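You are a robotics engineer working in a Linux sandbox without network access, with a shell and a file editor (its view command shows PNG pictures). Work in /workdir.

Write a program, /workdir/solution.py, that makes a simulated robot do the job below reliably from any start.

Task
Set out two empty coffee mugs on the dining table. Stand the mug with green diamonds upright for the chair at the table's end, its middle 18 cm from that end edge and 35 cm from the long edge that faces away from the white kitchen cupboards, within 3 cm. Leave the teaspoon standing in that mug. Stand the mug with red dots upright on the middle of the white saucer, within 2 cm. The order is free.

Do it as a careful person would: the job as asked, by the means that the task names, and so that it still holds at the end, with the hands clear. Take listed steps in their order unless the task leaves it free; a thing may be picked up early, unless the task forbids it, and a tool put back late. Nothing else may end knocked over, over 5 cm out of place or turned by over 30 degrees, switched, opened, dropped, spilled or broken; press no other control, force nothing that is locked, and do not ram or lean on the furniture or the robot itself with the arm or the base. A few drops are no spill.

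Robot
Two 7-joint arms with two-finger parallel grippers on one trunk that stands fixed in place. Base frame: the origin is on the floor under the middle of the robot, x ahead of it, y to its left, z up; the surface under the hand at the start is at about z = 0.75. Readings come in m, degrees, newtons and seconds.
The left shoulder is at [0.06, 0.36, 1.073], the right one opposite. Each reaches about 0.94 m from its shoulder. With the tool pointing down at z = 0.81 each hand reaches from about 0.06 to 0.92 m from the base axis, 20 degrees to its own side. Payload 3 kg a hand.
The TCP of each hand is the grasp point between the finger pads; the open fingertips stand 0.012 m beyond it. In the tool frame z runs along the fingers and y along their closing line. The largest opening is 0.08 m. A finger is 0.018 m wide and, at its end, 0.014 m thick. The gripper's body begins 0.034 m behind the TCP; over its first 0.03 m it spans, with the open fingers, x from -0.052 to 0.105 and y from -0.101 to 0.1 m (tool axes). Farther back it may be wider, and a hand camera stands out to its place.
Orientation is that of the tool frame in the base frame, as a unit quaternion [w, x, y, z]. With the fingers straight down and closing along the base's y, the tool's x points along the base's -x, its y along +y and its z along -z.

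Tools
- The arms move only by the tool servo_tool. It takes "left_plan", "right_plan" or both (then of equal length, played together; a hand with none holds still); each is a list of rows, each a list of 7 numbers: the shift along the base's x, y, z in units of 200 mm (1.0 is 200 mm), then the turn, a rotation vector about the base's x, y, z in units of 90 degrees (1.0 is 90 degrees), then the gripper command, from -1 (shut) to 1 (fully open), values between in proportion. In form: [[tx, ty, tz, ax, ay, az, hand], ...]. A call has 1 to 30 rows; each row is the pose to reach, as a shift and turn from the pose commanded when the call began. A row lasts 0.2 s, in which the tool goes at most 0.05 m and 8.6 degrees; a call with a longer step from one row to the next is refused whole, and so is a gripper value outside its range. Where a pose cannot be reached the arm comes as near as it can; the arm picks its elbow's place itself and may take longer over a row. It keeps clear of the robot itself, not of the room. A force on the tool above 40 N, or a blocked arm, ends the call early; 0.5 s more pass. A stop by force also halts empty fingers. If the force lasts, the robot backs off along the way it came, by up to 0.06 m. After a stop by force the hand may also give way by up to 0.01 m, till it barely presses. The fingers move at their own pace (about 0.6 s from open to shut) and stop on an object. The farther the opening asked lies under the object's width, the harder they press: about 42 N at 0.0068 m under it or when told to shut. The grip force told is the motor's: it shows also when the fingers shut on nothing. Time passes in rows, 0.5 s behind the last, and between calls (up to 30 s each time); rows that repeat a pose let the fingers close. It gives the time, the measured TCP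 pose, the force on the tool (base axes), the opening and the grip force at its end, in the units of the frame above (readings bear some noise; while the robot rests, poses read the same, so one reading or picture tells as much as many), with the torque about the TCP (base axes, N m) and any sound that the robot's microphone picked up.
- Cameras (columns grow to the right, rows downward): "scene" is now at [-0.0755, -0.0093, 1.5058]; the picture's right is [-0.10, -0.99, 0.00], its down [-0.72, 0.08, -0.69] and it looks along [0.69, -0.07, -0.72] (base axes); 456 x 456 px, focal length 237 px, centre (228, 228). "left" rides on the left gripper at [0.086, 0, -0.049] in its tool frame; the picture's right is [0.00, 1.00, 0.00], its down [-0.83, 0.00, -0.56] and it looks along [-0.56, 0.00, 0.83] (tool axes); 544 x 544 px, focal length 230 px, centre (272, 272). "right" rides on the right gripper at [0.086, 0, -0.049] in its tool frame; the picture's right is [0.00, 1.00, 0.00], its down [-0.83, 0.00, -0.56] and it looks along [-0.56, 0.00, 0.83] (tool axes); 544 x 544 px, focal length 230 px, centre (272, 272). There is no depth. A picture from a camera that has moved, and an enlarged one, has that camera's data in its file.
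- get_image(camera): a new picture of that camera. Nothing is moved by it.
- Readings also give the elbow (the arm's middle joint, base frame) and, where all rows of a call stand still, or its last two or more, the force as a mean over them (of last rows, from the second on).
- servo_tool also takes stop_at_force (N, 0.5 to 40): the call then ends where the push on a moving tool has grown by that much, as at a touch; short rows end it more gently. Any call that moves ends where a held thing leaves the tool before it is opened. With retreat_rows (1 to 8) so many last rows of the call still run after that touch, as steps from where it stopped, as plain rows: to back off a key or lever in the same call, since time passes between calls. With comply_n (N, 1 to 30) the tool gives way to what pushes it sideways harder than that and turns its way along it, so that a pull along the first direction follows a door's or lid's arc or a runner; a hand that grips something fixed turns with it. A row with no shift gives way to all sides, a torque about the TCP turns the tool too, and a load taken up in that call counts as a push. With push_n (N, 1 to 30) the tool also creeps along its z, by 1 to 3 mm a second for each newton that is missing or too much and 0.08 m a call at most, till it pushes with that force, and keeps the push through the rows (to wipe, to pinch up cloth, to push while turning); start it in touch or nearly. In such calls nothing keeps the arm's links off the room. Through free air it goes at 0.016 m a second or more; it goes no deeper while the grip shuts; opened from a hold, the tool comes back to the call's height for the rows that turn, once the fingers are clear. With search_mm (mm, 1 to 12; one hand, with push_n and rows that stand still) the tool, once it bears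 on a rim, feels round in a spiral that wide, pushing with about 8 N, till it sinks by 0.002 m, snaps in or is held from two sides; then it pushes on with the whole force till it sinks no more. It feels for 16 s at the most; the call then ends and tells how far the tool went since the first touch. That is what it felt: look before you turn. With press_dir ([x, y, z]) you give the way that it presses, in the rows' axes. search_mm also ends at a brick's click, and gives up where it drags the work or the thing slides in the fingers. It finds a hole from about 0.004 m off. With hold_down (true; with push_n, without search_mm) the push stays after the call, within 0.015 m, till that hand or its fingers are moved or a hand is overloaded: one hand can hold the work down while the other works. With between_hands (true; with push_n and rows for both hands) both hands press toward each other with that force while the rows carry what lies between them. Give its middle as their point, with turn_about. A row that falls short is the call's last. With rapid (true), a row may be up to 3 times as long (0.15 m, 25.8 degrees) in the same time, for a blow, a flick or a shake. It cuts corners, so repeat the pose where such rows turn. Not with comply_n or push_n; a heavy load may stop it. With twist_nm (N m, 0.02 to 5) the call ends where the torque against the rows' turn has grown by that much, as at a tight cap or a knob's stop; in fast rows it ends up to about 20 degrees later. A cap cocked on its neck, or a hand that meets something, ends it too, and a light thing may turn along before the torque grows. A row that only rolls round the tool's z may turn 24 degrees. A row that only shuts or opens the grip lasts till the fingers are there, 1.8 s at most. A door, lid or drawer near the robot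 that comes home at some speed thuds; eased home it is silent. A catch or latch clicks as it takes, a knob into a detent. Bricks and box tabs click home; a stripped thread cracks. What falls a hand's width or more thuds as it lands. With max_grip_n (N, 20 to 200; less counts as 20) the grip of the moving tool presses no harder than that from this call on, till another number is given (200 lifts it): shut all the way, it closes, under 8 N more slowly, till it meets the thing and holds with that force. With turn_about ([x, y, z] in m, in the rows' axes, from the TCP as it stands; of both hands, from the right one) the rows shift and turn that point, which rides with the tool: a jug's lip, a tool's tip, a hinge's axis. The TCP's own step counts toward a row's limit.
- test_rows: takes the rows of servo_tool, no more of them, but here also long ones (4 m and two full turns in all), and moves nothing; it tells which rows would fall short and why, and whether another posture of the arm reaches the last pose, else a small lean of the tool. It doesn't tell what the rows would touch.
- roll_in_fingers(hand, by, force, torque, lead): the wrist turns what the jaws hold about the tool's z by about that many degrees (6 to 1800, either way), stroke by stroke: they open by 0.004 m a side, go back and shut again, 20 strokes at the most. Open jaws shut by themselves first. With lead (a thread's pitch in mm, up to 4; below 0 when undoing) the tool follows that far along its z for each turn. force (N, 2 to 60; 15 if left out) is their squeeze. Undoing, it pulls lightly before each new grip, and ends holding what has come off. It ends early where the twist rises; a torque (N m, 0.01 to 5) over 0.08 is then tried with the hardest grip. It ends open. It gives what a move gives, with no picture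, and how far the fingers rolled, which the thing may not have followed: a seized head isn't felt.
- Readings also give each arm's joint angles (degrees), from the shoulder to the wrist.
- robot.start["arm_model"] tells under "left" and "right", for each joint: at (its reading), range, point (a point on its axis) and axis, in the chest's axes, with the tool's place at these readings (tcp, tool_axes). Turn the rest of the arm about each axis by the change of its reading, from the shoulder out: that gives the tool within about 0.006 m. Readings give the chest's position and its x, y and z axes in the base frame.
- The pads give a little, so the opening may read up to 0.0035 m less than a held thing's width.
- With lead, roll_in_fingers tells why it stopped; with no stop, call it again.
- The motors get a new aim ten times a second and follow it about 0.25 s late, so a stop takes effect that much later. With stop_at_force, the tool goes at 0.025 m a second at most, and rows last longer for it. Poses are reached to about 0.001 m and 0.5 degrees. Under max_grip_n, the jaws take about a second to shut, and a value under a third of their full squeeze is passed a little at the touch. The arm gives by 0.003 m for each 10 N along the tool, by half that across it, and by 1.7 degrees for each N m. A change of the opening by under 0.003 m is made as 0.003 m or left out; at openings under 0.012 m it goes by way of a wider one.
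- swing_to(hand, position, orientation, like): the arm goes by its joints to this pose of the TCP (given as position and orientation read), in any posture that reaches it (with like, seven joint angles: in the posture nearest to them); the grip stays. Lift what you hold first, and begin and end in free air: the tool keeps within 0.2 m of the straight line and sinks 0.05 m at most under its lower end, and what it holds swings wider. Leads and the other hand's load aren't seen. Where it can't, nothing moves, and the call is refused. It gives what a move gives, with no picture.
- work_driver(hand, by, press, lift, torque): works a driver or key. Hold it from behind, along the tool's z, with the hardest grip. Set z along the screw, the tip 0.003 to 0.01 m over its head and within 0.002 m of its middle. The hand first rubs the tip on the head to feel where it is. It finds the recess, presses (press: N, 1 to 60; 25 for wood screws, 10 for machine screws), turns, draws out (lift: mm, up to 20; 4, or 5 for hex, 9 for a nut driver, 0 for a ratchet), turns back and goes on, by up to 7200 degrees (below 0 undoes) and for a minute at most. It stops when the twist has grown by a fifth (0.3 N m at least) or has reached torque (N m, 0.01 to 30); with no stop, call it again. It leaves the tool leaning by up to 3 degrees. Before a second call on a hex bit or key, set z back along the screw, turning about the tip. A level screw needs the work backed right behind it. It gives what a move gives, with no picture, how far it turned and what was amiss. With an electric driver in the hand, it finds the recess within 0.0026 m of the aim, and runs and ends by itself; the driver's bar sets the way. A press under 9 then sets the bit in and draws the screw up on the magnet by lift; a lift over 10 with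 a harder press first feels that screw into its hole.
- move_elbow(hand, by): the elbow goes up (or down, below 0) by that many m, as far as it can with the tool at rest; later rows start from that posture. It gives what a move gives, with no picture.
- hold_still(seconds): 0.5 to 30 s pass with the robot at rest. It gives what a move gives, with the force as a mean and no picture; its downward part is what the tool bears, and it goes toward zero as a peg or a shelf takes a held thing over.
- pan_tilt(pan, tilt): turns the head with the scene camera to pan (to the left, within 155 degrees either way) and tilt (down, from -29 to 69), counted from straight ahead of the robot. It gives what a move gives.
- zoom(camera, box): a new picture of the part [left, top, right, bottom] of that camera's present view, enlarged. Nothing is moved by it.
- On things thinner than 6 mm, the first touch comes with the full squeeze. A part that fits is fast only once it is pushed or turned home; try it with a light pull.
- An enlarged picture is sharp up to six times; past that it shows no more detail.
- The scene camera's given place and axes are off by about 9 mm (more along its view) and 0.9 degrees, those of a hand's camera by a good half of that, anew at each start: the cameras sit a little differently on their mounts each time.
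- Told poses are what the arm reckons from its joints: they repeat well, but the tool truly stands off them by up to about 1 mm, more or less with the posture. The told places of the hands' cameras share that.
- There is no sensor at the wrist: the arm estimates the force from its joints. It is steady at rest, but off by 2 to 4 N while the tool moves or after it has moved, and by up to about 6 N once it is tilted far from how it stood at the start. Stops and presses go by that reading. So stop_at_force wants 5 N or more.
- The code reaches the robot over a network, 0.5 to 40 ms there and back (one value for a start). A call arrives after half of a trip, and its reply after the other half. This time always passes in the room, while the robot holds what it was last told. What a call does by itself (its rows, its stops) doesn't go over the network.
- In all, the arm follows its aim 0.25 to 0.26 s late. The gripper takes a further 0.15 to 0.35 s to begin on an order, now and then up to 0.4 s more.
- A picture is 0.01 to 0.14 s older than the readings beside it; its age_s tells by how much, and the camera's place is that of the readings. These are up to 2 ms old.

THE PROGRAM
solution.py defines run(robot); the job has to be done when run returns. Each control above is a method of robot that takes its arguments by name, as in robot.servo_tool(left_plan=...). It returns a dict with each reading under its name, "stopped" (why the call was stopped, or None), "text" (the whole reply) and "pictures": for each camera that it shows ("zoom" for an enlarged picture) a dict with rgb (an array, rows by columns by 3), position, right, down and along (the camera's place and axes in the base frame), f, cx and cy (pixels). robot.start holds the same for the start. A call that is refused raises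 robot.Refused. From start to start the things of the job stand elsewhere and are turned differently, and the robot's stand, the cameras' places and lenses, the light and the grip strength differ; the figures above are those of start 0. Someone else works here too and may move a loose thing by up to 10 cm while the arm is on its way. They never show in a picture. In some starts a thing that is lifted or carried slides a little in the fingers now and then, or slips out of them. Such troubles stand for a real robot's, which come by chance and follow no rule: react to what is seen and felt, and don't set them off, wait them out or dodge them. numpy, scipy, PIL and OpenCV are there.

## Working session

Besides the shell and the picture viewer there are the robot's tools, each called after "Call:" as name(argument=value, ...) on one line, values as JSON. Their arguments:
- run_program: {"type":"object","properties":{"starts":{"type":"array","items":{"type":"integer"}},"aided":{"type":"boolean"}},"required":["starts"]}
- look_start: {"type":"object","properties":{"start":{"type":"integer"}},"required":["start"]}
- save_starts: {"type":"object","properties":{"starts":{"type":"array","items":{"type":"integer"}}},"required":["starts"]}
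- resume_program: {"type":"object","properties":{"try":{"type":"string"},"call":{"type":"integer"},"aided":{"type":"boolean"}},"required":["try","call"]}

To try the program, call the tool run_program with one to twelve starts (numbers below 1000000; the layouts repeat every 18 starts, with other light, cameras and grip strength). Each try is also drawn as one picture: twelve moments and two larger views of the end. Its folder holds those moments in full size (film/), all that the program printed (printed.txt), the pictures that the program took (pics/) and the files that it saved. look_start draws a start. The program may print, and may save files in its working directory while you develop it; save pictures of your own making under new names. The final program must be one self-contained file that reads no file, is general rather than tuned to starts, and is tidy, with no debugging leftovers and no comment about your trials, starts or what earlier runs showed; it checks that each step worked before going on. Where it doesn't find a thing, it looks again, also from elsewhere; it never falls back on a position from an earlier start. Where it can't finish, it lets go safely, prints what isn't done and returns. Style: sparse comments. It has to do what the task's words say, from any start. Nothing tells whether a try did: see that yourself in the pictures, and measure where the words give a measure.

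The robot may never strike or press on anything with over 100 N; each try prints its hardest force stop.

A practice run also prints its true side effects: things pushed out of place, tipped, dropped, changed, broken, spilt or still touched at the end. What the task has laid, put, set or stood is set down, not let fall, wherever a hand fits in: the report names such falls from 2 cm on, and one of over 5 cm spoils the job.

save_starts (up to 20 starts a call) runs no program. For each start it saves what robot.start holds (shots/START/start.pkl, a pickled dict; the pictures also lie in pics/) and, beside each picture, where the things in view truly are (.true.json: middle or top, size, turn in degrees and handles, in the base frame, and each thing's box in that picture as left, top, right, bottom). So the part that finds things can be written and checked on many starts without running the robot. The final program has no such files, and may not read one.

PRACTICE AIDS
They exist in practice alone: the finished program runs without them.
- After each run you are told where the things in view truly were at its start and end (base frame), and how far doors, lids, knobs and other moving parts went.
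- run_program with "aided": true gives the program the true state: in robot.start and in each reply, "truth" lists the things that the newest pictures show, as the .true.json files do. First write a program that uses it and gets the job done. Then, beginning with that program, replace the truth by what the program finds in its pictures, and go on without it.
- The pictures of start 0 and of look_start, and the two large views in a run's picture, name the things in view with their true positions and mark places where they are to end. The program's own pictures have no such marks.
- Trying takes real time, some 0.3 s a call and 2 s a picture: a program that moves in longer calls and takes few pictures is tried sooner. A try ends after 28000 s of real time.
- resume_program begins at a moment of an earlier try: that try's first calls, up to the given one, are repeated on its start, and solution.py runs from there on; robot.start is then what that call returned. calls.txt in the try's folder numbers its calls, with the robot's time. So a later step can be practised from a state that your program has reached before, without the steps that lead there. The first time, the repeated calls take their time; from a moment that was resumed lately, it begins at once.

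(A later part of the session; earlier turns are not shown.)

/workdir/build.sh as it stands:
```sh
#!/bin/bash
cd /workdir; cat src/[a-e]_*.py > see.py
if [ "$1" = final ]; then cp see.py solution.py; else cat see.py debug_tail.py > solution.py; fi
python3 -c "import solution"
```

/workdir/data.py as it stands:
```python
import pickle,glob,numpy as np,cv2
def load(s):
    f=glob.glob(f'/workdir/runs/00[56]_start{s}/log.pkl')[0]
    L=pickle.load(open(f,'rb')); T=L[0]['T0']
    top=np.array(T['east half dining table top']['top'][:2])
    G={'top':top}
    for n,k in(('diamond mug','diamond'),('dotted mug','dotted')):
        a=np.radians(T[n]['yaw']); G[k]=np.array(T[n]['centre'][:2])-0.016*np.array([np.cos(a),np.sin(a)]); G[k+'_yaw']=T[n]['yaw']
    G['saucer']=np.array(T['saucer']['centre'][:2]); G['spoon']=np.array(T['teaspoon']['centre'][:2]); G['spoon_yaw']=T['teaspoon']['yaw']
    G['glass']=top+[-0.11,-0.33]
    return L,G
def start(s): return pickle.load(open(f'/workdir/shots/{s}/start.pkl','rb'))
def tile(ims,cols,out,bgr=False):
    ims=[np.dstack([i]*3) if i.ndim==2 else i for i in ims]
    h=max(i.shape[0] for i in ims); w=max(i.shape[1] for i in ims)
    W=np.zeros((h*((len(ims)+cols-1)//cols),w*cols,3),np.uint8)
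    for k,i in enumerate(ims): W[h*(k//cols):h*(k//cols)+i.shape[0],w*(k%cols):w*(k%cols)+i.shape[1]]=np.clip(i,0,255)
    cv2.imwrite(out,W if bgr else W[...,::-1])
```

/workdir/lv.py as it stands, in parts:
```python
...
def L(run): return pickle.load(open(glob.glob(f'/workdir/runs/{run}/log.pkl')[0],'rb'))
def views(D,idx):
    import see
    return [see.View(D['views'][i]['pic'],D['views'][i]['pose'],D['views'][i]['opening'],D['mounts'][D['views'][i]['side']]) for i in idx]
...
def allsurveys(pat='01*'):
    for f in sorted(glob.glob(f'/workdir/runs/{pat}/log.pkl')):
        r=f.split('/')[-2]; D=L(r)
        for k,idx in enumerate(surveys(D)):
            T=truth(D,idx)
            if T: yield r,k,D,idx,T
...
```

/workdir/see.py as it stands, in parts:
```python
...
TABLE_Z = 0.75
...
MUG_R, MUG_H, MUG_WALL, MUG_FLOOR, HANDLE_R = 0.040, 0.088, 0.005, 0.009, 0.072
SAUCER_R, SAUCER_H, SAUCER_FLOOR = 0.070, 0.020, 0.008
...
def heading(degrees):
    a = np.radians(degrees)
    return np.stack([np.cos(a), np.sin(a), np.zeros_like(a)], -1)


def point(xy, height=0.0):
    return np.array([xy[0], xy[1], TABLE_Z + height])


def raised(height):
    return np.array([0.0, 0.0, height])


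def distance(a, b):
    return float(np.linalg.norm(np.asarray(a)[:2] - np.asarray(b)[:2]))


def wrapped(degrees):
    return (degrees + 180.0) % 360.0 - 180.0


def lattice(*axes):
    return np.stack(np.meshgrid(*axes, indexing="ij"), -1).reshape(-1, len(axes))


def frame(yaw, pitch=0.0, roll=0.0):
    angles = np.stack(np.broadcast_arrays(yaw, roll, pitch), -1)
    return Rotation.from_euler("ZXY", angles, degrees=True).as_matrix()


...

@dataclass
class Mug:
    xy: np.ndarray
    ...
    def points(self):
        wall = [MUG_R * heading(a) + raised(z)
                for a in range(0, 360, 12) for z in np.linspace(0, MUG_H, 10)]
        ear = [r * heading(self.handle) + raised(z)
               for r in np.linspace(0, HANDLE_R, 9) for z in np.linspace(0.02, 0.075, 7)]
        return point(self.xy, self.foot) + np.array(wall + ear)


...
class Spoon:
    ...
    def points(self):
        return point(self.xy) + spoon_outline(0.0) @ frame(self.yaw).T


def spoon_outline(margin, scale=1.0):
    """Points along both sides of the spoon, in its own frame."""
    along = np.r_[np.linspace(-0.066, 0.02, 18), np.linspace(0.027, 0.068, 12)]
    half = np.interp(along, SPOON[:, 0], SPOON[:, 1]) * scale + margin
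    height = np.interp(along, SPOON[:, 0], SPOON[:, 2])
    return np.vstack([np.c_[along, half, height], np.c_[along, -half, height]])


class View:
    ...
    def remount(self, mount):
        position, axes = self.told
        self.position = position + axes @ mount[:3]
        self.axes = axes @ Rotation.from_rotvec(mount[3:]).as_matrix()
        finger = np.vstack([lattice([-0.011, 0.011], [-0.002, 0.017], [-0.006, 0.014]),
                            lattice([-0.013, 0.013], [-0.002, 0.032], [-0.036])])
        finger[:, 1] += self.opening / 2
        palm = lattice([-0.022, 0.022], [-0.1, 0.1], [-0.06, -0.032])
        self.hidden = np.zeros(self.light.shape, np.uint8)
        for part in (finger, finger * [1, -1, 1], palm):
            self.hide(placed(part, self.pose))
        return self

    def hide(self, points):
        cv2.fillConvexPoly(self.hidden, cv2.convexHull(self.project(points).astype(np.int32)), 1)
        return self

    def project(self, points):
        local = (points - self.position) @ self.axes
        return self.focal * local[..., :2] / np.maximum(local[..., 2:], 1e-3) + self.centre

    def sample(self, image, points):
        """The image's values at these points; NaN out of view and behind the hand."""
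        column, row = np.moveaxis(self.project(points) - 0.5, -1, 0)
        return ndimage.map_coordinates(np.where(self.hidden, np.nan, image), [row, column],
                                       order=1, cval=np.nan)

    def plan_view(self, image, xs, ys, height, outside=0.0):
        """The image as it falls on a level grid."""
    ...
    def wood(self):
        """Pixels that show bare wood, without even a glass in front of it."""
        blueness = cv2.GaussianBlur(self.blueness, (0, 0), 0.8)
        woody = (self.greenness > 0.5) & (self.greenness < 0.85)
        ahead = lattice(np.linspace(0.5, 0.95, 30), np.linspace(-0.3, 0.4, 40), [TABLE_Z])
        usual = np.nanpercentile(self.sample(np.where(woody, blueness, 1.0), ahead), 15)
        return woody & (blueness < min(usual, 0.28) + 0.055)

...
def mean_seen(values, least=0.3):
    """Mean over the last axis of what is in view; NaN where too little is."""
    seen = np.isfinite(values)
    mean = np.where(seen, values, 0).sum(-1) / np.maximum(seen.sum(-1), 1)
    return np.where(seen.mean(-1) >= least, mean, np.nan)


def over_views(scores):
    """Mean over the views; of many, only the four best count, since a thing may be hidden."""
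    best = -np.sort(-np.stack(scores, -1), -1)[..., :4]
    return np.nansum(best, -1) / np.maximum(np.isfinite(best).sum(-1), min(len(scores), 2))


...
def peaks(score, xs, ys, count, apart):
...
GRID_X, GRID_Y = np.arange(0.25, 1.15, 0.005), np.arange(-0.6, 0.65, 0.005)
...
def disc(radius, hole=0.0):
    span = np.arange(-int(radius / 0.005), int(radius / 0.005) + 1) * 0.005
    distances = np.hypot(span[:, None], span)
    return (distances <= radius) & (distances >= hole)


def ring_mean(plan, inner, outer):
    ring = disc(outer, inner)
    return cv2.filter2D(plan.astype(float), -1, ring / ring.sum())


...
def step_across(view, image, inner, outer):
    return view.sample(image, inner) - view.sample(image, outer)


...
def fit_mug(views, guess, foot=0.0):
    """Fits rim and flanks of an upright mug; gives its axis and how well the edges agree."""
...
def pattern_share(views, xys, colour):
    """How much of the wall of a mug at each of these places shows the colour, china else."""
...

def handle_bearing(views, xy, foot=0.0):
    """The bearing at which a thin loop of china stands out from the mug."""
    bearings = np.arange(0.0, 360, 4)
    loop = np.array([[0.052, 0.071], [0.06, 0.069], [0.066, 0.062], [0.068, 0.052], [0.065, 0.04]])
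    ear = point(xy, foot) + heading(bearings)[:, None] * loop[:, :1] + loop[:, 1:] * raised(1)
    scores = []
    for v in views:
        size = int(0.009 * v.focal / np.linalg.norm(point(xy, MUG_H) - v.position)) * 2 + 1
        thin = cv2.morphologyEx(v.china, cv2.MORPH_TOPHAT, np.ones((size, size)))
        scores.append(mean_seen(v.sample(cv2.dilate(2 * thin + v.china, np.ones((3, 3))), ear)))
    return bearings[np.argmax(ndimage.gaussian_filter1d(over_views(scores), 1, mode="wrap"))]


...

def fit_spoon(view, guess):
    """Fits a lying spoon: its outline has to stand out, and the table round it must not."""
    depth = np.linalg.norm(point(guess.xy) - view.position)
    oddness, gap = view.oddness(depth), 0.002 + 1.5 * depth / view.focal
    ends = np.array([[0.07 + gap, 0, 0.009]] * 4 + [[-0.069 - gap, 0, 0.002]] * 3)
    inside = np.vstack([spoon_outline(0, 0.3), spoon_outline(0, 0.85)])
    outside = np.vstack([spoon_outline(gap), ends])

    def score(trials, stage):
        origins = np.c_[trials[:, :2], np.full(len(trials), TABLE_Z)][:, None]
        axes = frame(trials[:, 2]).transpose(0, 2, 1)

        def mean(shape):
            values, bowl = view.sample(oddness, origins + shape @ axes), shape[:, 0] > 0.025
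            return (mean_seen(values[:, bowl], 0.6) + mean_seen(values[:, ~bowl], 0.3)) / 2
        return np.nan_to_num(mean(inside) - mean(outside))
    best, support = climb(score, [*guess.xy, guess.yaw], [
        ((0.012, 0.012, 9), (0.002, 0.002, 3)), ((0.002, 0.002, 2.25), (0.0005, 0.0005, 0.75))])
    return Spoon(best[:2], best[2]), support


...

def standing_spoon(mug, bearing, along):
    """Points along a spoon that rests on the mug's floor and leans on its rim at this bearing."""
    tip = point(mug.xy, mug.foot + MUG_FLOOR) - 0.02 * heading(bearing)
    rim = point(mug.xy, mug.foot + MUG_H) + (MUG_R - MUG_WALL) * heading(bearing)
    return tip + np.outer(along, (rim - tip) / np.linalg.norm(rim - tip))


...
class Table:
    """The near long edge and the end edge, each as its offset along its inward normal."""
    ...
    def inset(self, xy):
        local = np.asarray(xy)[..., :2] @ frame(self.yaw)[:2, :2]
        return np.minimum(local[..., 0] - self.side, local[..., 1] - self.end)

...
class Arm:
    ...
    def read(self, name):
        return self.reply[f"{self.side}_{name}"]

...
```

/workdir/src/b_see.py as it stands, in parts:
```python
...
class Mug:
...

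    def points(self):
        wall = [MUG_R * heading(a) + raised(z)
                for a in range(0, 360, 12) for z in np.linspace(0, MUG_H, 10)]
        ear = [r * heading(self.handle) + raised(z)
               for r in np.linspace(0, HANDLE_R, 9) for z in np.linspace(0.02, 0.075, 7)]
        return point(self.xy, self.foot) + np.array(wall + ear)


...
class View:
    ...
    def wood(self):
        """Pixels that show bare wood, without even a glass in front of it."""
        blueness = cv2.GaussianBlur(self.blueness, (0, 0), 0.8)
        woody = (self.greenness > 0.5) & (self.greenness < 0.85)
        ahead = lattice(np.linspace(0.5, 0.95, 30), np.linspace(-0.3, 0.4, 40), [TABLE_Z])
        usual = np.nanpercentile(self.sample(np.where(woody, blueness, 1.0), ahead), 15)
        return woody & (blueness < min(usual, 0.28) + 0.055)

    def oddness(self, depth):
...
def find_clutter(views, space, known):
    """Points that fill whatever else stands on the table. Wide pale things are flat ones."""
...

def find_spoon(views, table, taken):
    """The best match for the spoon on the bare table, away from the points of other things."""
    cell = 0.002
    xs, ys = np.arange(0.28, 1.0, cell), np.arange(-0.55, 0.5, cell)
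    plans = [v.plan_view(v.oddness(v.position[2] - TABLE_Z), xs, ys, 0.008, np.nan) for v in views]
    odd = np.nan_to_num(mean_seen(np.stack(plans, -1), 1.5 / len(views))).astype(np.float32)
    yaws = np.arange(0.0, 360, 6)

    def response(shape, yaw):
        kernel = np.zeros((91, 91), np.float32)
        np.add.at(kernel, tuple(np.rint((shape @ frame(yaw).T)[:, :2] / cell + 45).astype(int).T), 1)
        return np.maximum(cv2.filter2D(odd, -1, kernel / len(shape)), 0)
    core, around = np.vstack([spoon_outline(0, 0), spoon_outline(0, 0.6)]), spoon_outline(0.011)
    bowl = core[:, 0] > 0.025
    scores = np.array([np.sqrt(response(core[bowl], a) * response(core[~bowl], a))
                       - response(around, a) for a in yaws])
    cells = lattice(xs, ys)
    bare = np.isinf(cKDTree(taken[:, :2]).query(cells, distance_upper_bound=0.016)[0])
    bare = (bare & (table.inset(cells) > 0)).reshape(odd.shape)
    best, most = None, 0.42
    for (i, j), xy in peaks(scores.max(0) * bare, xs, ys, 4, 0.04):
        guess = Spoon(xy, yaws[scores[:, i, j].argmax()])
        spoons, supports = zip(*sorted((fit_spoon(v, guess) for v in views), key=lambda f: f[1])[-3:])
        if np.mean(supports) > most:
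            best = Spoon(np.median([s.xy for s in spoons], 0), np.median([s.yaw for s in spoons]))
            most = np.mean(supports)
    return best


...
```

```bash
cd /workdir && python3 - <<'E'
s=open('src/b_see.py').read()

# view helpers
s=s.replace('''    def hide(self, points):
        cv2.fillConvexPoly(self.hidden, cv2.convexHull(self.project(points).astype(np.int32)), 1)
        return self
''','''    def silhouette(self, points):
        hull = cv2.convexHull(self.project(points).astype(np.int32))
        return cv2.fillConvexPoly(np.zeros(self.light.shape, np.uint8), hull, 1) > 0

    def hide(self, points):
        self.hidden |= self.silhouette(points)
        return self
''').replace("self.hidden = np.zeros(self.light.shape, np.uint8)\n        for part","self.hidden = np.zeros(self.light.shape, bool)\n        for part")

a=s.index('def handle_bearing'); b=s.index('def fit_spoon')
s=s[:a]+'''def handle_bearing(views, xy, foot):
    """The bearing at which a thin loop of china stands out from the mug."""
    bearings = np.arange(0.0, 360, 4)
    loop = np.array([[0.052, 0.071], [0.06, 0.069], [0.066, 0.062], [0.068, 0.052], [0.065, 0.04]])
    ear = point(xy, foot) + heading(bearings)[:, None] * loop[:, :1] + loop[:, 1:] * raised(1)
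    scores = []
    for v in views:
        size = int(0.009 * v.focal / np.linalg.norm(point(xy, MUG_H) - v.position)) * 2 + 1
        pale, bright = (cv2.morphologyEx(image, cv2.MORPH_TOPHAT, np.ones((size, size)))
                        for image in (v.china, v.light))
        thin = pale + 2 * np.minimum(bright / 0.4, 1) * v.china
        scores.append(mean_seen(v.sample(cv2.dilate(thin, np.ones((3, 3))), ear)))
    return bearings[np.argmax(ndimage.gaussian_filter1d(over_views(scores), 1, mode="wrap"))]


def find_mug(views, space, saucer, colour):
    body = space[..., 3:8].all(2)
    score = ndimage.binary_erosion(body, disc(0.025)) * 1.0
    score *= np.maximum(ring_mean(~body, 0.048, 0.065) - 0.2, 0)
    i, j = np.nonzero(score)
    score[i, j] *= pattern_share(views, np.c_[GRID_X[i], GRID_Y[j]], colour)
    best, most = None, 0.0
    for _, guess in peaks(score, GRID_X, GRID_Y, 6, 0.02):
        foot = SAUCER_FLOOR if distance(guess, saucer) < SAUCER_R - 0.02 else 0.0
        xy, support = fit_mug(views, guess, foot)
        share = pattern_share(views, xy[None], colour)[0]
        if support > 0.3 and share > 0.3 and support * share > most:
            best, most = (xy, foot), support * share
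    return best and Mug(best[0], handle_bearing(views, *best), best[1])


'''+s[b:]

a=s.index('def standing_spoon'); b=s.index('@dataclass\nclass Hold')
s=s[:a]+'''def standing_spoon(mug, leans, along):
    """Points along spoons in the mug; a lean is the bearing on the rim and the tip's offset."""
    tip = point(mug.xy, mug.foot + MUG_FLOOR) + np.c_[leans[:, 1:], np.zeros(len(leans))]
    rim = point(mug.xy, mug.foot + MUG_H) + (MUG_R - MUG_WALL - 0.002) * heading(leans[:, 0])
    ways = (rim - tip) / np.linalg.norm(rim - tip, axis=1, keepdims=True)
    return tip[:, None] + along[:, None] * ways[:, None]


def ridge(view, image, lines):
    """By how much the image along each line differs from both sides in the same sense."""
    across = np.cross(lines[:, -1] - lines[:, 0], lines[:, 0] - view.position)[:, None]
    across *= 0.006 / np.linalg.norm(across, axis=2, keepdims=True)
    left, right = (step_across(view, image, lines, lines + side) for side in (across, -across))
    return np.maximum(np.minimum(left, right), np.minimum(-left, -right))


def find_standing_spoon(views, mug):
    """Points along the steel handle that rises out of the mug, if three views show one."""
    offsets = np.arange(-0.024, 0.025, 0.008)
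    leans = lattice(np.arange(0.0, 360, 3), offsets, offsets)
    leans = leans[np.hypot(leans[:, 1], leans[:, 2]) < 0.026]
    scores = [np.zeros(len(leans))] * 3
    for v in views:
        xy, support = fit_mug([v], mug.xy, mug.foot)
        if support > 0.3:
            seen = replace(mug, xy=xy)
            mouth = point(xy, mug.foot + MUG_H) + (MUG_R - MUG_WALL) * heading(np.arange(0.0, 360, 10))
            wall = np.where(v.silhouette(seen.points()) & ~v.silhouette(mouth), np.nan, 0)
            lines = standing_spoon(seen, leans, np.linspace(0.045, 0.132, 20))
            steel = np.clip(np.maximum(ridge(v, v.light + wall, lines) / 0.25,
                                       ridge(v, v.blueness + wall, lines) / 0.15), 0, 1)
            scores.append(np.nansum(steel, 1) / (np.isfinite(steel).sum(1) + 4))
    score = np.sort(scores, 0)[-3:].mean(0)
    find_standing_spoon.score = score.max()
    if score.max() < 0.36:
        return None
    return standing_spoon(mug, leans[[score.argmax()]], np.linspace(0, 0.145, 30))[0]


'''+s[b:]
open('src/b_see.py','w').write(s)
E
./build.sh
cat > t_sp2.py <<'E'
from lv import *
from see import *
import see,time,data
import warnings; warnings.simplefilter('ignore')
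np.set_printoptions(precision=3,suppress=True,linewidth=200)
def fit2(view, guess):
    depth = np.linalg.norm(point(guess.xy) - view.position)
    oddness, gap = view.oddness(depth), 0.002 + 1.5 * depth / view.focal
    return see.fit_spoon(view,guess)
def alone(view,spoon):
    ring=point(spoon.xy)+spoon_outline(0.012)@frame(spoon.yaw).T
    vals=view.sample(view.china,ring).reshape(2,-1)
    return 1-np.nan_to_num(mean_seen(vals),nan=0).max()
def cands(views, table, taken):
    cell = 0.002
    xs, ys = np.arange(0.28, 1.0, cell), np.arange(-0.55, 0.5, cell)
    plans = [v.plan_view(v.oddness(v.position[2] - TABLE_Z), xs, ys, 0.008, np.nan) for v in views]
    odd = np.nan_to_num(mean_seen(np.stack(plans, -1), 1.5 / len(views))).astype(np.float32)
    china=np.min([v.plan_view(v.china,xs,ys,0.008,1.0) for v in views],0).astype(np.float32)
    yaws = np.arange(0.0, 360, 6)
    def response(im,shape, yaw):
        kernel = np.zeros((91, 91), np.float32)
        np.add.at(kernel, tuple(np.rint((shape @ frame(yaw).T)[:, :2] / cell + 45).astype(int).T), 1)
        return np.maximum(cv2.filter2D(im, -1, kernel / len(shape)), 0)
    core, around = np.vstack([spoon_outline(0, 0), spoon_outline(0, 0.6)]), spoon_outline(0.011)
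    bowl = core[:, 0] > 0.025
    other=np.maximum(odd,china)
    scores = np.array([np.sqrt(response(odd,core[bowl], a) * response(odd,core[~bowl], a))
                       - response(other,around, a) for a in yaws])
    cells = lattice(xs, ys)
    bare = (table.inset(cells) > 0).reshape(odd.shape)
    out=[]
    for (i, j), xy in peaks(scores.max(0) * bare, xs, ys, 4, 0.04):
        guess = Spoon(xy, yaws[scores[:, i, j].argmax()])
        F=[fit_spoon(v, guess) for v in views]
        F=[(f[0],f[1],f[1]*alone(v,f[0])) for f,v in zip(F,views)]
        spoons, supports,s2 = zip(*sorted(F, key=lambda f: f[2])[-3:])
        out.append((np.median([s.xy for s in spoons], 0), np.median([s.yaw for s in spoons]),scores[:,i,j].max(),np.mean(supports),np.mean(s2)))
    return out
def show(name,V,top,sp):
    table=Table(0,top[0]-0.56,top[1]-0.70)
    C=cands(V,table,None)
    good=[c for c in C if sp is not None and distance(c[0],sp[0])<0.015 and abs(wrapped(c[1]-sp[1]))<10]
    bad=[c for c in C if sp is None or distance(c[0],sp[0])>0.12]
    near=[c for c in C if sp is not None and distance(c[0],sp[0])<=0.12 and not any(c is g for g in good)]
    f=lambda L: np.max([c[2:] for c in L],0) if L else None
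    print(name,'good',f(good),'near',f(near),'bad',f(bad),max(bad,key=lambda c:c[4])[0] if bad else '',flush=True)
if __name__=='__main__':
  for r,k,D,idx,T in allsurveys():
    if k%2==0 and k<9 and r!='011_start4' or r=='011_start4' and k<6: continue
    sp=T.get('teaspoon'); sp=(sp['centre'][:2],sp['yaw']) if sp and sp['centre'][2]<0.78 else None
    show(f'{r} {k}',views(D,idx),T['east half dining table top']['top'],sp)
E
sed -n 1,25p t_cl.py; python3 t_sp2.py
```

```text
from t_see import *
o=[]
for s in range(18):
    L,G=load(s); S=views(L)[:6]; sp=standing_space(S); sa=find_saucer(S)
    M=[find_mug(S,sp,c) for c in('green','red')]
    T=find_table(S,[sa]+[m.xy for m in M])
    known=np.vstack([saucer_points(sa)]+[m.points() for m in M])
    C=find_clutter(S,sp,known); q=find_spoon(S,T,np.vstack([C,known]))
    print(s,len(C),(q.xy-G['spoon'])*1e3,int(wrapped(q.yaw-G['spoon_yaw'])))
    pickle.dump(dict(C=C,sa=sa,M=[(m.xy,m.handle) for m in M],q=(q.xy,q.yaw),T=(T.yaw,T.side,T.end)),open(f'/tmp/scene{s}.pkl','wb'))
    H=np.zeros(sp.shape[:2]); P=np.vstack([C,known,q.points()]); ij=np.rint((P[:,:2]-[.25,-.6])/.005).astype(int); np.maximum.at(H,tuple(ij.T),P[:,2]-.75)
    im=cv2.applyColorMap(np.clip(H/0.2*255,0,255).astype(np.uint8),cv2.COLORMAP_JET); im[H==0]=0
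    g=G['glass']; cv2.circle(im,(int((g[1]+.6)/.005),int((g[0]-.25)/.005)),7,(255,255,255),1)
    g=T.spot(.35,.18); cv2.circle(im,(int((g[1]+.6)/.005),int((g[0]-.25)/.005)),8,(0,255,0),1)
    o.append(cv2.resize(im[::-1,::-1],None,fx=1.5,fy=1.5,interpolation=cv2.INTER_NEAREST))
tile(o,4,'/tmp/m.png',True)
010_start5 1 good [0.707 0.691 0.691] near [0.436 0.418 0.417] bad None 
010_start5 3 good None near None bad [0.287 0.259 0.259] [ 0.951 -0.175]
011_start1 1 good [0.75  0.753 0.75 ] near [0.488 0.457 0.453] bad [0.419 0.185 0.008] [ 0.988 -0.121]
011_start1 3 good [0.758 0.757 0.755] near [0.493 0.469 0.469] bad [0.378 0.175 0.01 ] [ 0.986 -0.12 ]
011_start1 5 good None near None bad [0.382 0.405 0.072] [ 0.998 -0.022]
011_start10 1 good [0.596 0.688 0.688] near [0.392 0.421 0.421] bad [0.333 0.237 0.004] [0.907 0.012]
011_start10 3 good [0.639 0.667 0.667] near [0.406 0.375 0.373] bad [0.327 0.23  0.008] [0.907 0.012]
011_start10 5 good None near None bad [0.354 0.348 0.074] [0.835 0.13 ]
011_start2 1 good [0.716 0.741 0.74 ] near [0.508 0.464 0.459] bad [0.493 0.242 0.019] [1.001 0.04 ]
011_start2 3 good [0.672 0.706 0.706] near [0.444 0.44  0.44 ] bad [0.407 0.235 0.018] [0.998 0.029]
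011_start4 6 good [0.755 0.708 0.708] near [0.492 0.44  0.421] bad [0.484 0.183 0.009] [ 0.987 -0.049]
011_start4 7 good [0.768 0.726 0.726] near [0.485 0.448 0.425] bad [0.461 0.172 0.007] [ 0.987 -0.049]
011_start4 8 good [0.614 0.63  0.63 ] near [0.346 0.356 0.354] bad [0.475 0.19  0.043] [ 0.996 -0.006]
011_start4 9 good None near None bad [0.472 0.385 0.073] [ 0.976 -0.101]
011_start6 1 good [0.574 0.707 0.707] near [0.336 0.387 0.384] bad [0.334 0.25  0.25 ] [ 0.95  -0.127]
011_start6 3 good [0.721 0.736 0.736] near [0.486 0.45  0.447] bad [0.321 0.209 0.209] [ 0.958 -0.13 ]
011_start8 1 good [0.765 0.745 0.742] near [0.485 0.453 0.449] bad None 
011_start8 3 good [0.581 0.788 0.788] near [0.376 0.481 0.471] bad None 
011_start8 5 good [0.609 0.783 0.783] near [0.39  0.47  0.461] bad None 
011_start8 7 good [0.597 0.792 0.792] near [0.38  0.466 0.459] bad None 
```

```bash
cd /workdir && python3 - <<'E'
s=open('src/b_see.py').read()
a=s.index('def find_spoon'); b=s.index('def standing_spoon')
s=s[:a]+'''def spoon_guesses(views, table):
    """Places where something thin and spoon-shaped stands out from the table in most views."""
    cell = 0.002
    xs, ys = np.arange(0.28, 1.0, cell), np.arange(-0.55, 0.5, cell)
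    plans = [v.plan_view(v.oddness(v.position[2] - TABLE_Z), xs, ys, 0.008, np.nan) for v in views]
    odd = np.nan_to_num(mean_seen(np.stack(plans, -1), 1.5 / len(views)))
    busy = np.maximum(odd, np.min([v.plan_view(v.china, xs, ys, 0.008, 1.0) for v in views], 0))

    def response(image, shape, yaw):
        kernel = np.zeros((91, 91), np.float32)
        np.add.at(kernel, tuple(np.rint((shape @ frame(yaw).T)[:, :2] / cell + 45).astype(int).T), 1)
        return np.maximum(cv2.filter2D(image.astype(np.float32), -1, kernel / len(shape)), 0)
    core, around = np.vstack([spoon_outline(0, 0), spoon_outline(0, 0.6)]), spoon_outline(0.011)
    bowl, yaws = core[:, 0] > 0.025, np.arange(0.0, 360, 6)
    scores = np.array([np.sqrt(response(odd, core[bowl], a) * response(odd, core[~bowl], a))
                       - response(busy, around, a) for a in yaws])
    on_table = table.inset(lattice(xs, ys)).reshape(odd.shape) > 0
    return [Spoon(xy, yaws[scores[:, i, j].argmax()])
            for (i, j), xy in peaks(scores.max(0) * on_table, xs, ys, 4, 0.04)]


def find_spoon(views, table):
    """The lying spoon that three views agree on and that is not the edge of something pale."""
    best, most = None, 0.4
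    for guess in spoon_guesses(views, table):
        fits = []
        for v in views:
            spoon, support = fit_spoon(v, guess)
            pale = mean_seen(v.sample(v.china, spoon.points(0.012)).reshape(2, -1))
            fits.append((spoon, support * (1 - np.nan_to_num(pale).max())))
        spoons, supports = zip(*sorted(fits, key=lambda fit: fit[1])[-3:])
        if np.mean(supports) > most:
            best = Spoon(np.median([s.xy for s in spoons], 0), np.median([s.yaw for s in spoons]))
            most = np.mean(supports)
    find_spoon.score = most
    return best


'''+s[b:]
s=s.replace('''    def points(self):
        return point(self.xy) + spoon_outline(0.0) @ frame(self.yaw).T''','''    def points(self, margin=0.0):
        return point(self.xy) + spoon_outline(margin) @ frame(self.yaw).T''')
open('src/b_see.py','w').write(s)
s=open('t_cl.py').read()
s=s.replace("find_mug(S,sp,c)","find_mug(S,sp,sa,c)").replace("C=find_clutter(S,sp,known); q=find_spoon(S,T,np.vstack([C,known]))","q=find_spoon(S,T); C=find_clutter(S,sp,np.vstack([known,q.points()]))").replace("G['spoon_yaw'])))","G['spoon_yaw'])),round(find_spoon.score,2),[int(wrapped(m.handle-G[k])) for m,k in zip(M,('diamond_yaw','dotted_yaw'))])")
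open('t_cl.py','w').write(s)
E
./build.sh; python3 t_cl.py
```

```text
0 55192 [-1.  2.] 1 0.67 [0, 2]
1 55570 [-2.  0.] 0 0.75 [0, 2]
2 47832 [-1.  1.] 1 0.73 [0, 2]
3 49240 [ 3.5 -1. ] -1 0.71 [0, 2]
4 50326 [-1.5  1. ] 0 0.7 [0, 2]
5 63140 [3.  4.5] 0 0.7 [0, 2]
6 55054 [ 2.  -0.5] 0 0.68 [0, -2]
7 61700 [ 1.  -0.5] 1 0.72 [0, 2]
8 56772 [1.5 6.5] -1 0.74 [0, 2]
9 51036 [ 1. -8.] -1 0.65 [0, -2]
10 47156 [3.  2.5] 0 0.66 [0, 6]
11 53036 [0. 1.] 0 0.57 [0, 2]
12 51894 [ 0.  -2.5] -1 0.71 [0, 2]
13 57562 [ 2.  -0.5] 0 0.77 [0, 2]
14 50320 [0.  3.5] 1 0.71 [0, -2]
15 55502 [-4.   2.5] 1 0.56 [0, 2]
16 52660 [-1.5  2.5] -1 0.74 [0, 2]
17 57180 [-0.5  1. ] 0 0.71 [0, 2]
```

View /tmp/m.png

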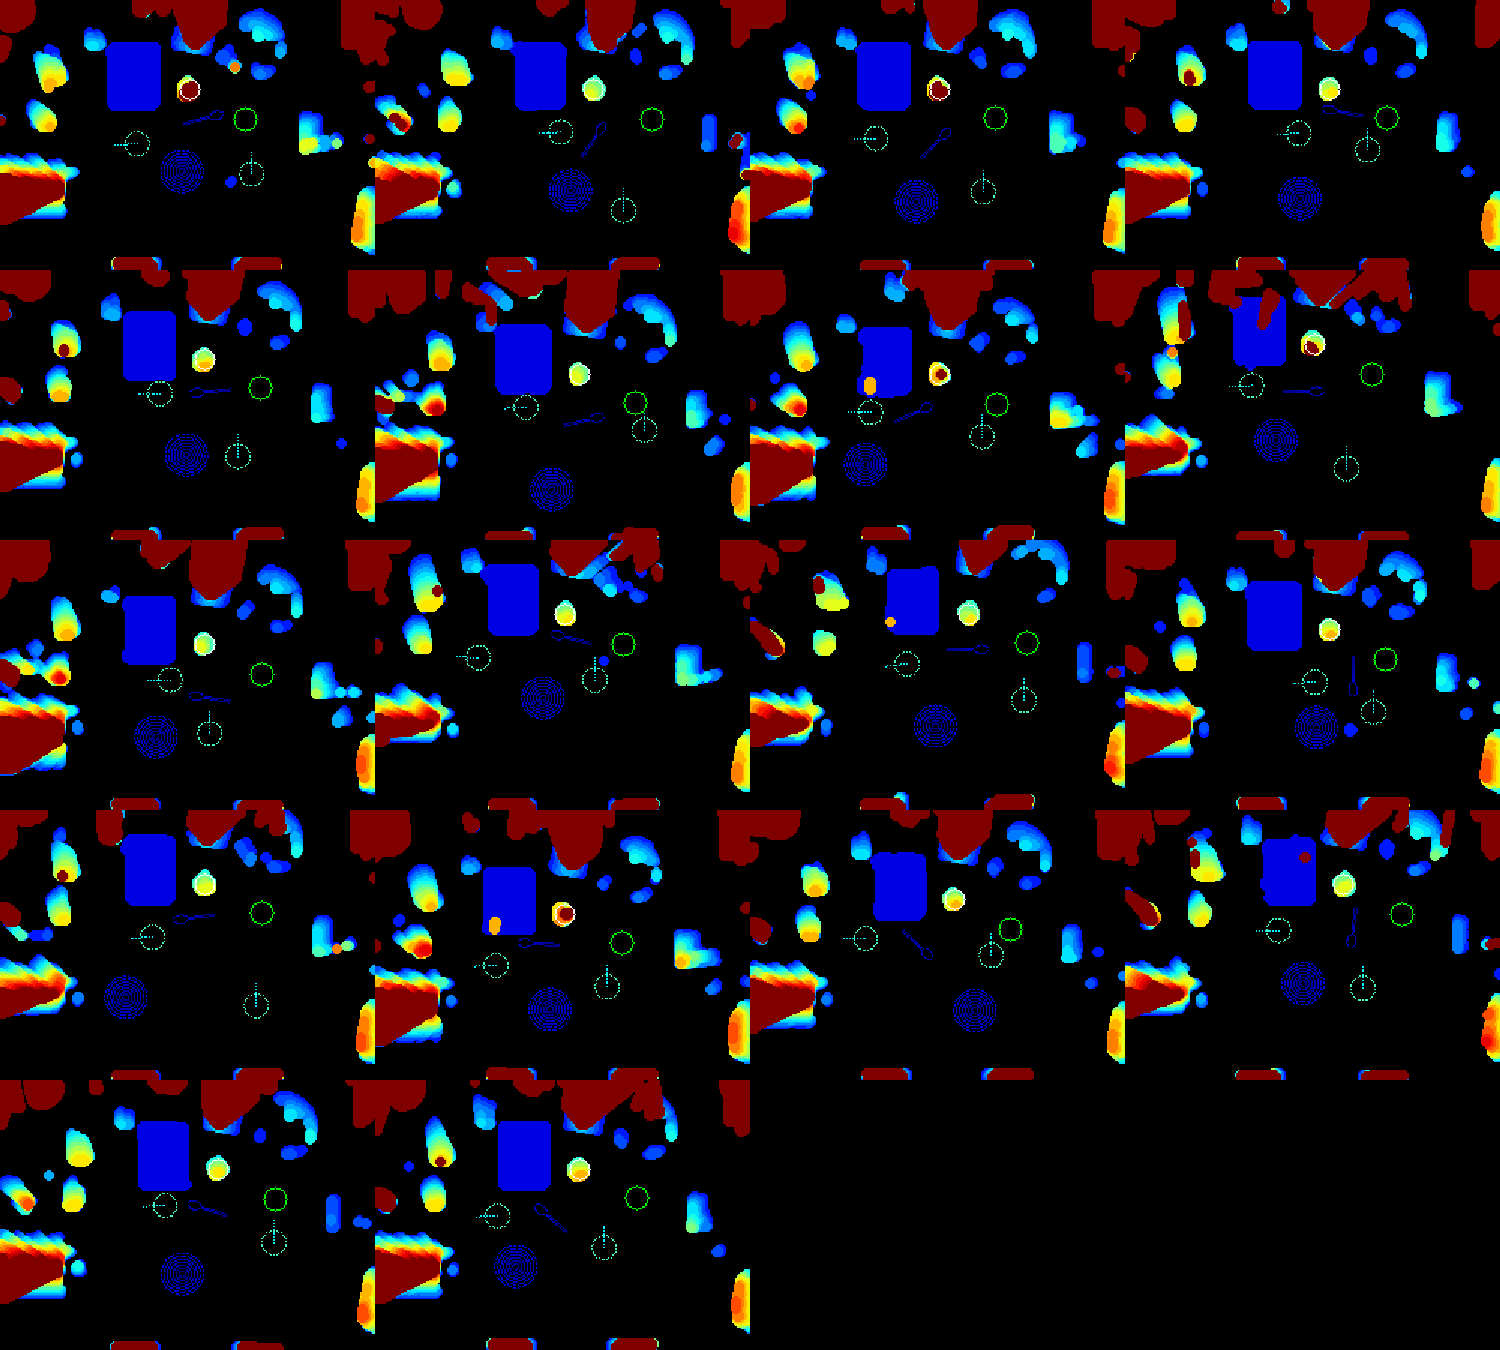

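```bash
cd /workdir && cat > t_w2.py <<'E'
import sys,numpy as np,cv2
from lv import *
from see import *
def sheen(v,tau=0.006):
    b=cv2.GaussianBlur(v.blueness,(0,0),1.3)
    g=np.hypot(*np.gradient(b))
    even=(g<tau)&(b<0.55)&(v.greenness>0.5)&(v.greenness<0.85)
    core=ndimage.distance_transform_edt(even)>38
    return (ndimage.distance_transform_edt(~core)<38)&core.any(),g>=tau
ims=[]
for r in ('011_start8','011_start1','011_start6'):
    D=L(r); V=views(D,[0,1,2,5])
    for v in V:
        s,e=sheen(v); w=v.wood()
        im=np.dstack([v.blueness*400]*3); im[e]=[200,0,0]; im[w]=[0,90,0]; im[s&~w]=[0,120,220]
        ims.append(im[:480:,:][::1,::1])
tile([cv2.resize(np.clip(i,0,255).astype(np.uint8),None,fx=.75,fy=.75,interpolation=cv2.INTER_AREA) for i in ims],4,'/tmp/m.png')
E
python3 t_w2.py
```

```text
(no output)
```

View /tmp/m.png

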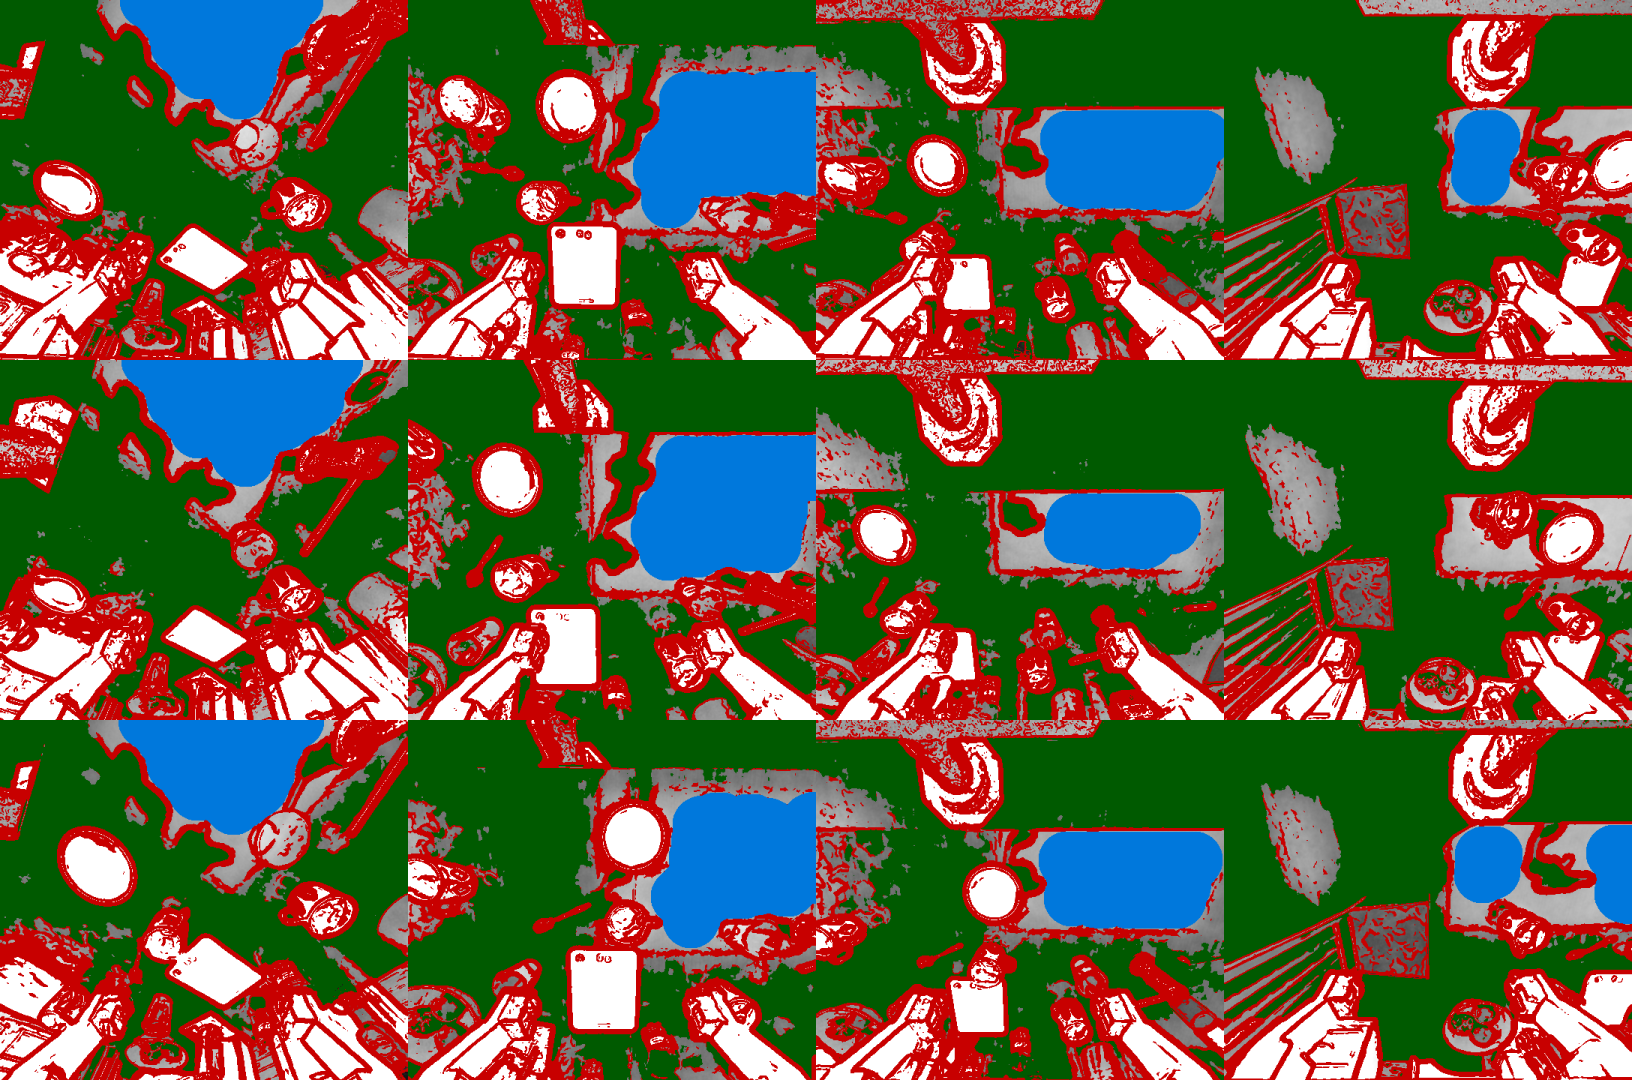

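```bash
cd /workdir && python3 - <<'E'
s=open('src/b_see.py').read()
s=s.replace('''        """Pixels that show bare wood, without even a glass in front of it."""''','''        """Pixels that show bare wood or its wide, even sheen, with not even a glass in front."""''')
s=s.replace('''        return woody & (blueness < min(usual, 0.28) + 0.055)
''','''        slope = np.hypot(*np.gradient(cv2.GaussianBlur(self.blueness, (0, 0), 1.3)))
        wide = ndimage.distance_transform_edt(woody & (blueness < 0.55) & (slope < 0.006)) > 30
        sheen = wide.any() & (ndimage.distance_transform_edt(~wide) < 30)
        return sheen | woody & (blueness < min(usual, 0.28) + 0.055)
''')
open('src/b_see.py','w').write(s)
E
./build.sh; python3 t_cl.py | cut -c1-60 | xargs
```

```text
0 46916 [-1. 2.] 1 0.67 [0, 2] 1 45840 [-2. 0.] 0 0.75 [0, 2] 2 39086 [-1. 1.] 1 0.73 [0, 2] 3 39984 [ 3.5 -1. ] -1 0.71 [0, 2] 4 41034 [-1.5 1. ] 0 0.7 [0, 2] 5 52810 [3. 4.5] 0 0.7 [0, 2] 6 44880 [ 2. -0.5] 0 0.68 [0, -2] 7 53848 [ 1. -0.5] 1 0.72 [0, 2] 8 46200 [1.5 6.5] -1 0.74 [0, 2] 9 43288 [ 1. -8.] -1 0.65 [0, -2] 10 39464 [3. 2.5] 0 0.66 [0, 6] 11 48362 [0. 1.] 0 0.57 [0, 2] 12 43570 [ 0. -2.5] -1 0.71 [0, 2] 13 47336 [ 2. -0.5] 0 0.77 [0, 2] 14 40784 [0. 3.5] 1 0.71 [0, -2] 15 47812 [-4. 2.5] 1 0.56 [0, 2] 16 42890 [-1.5 2.5] -1 0.74 [0, 2] 17 47778 [-0.5 1. ] 0 0.71 [0, 2]
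```

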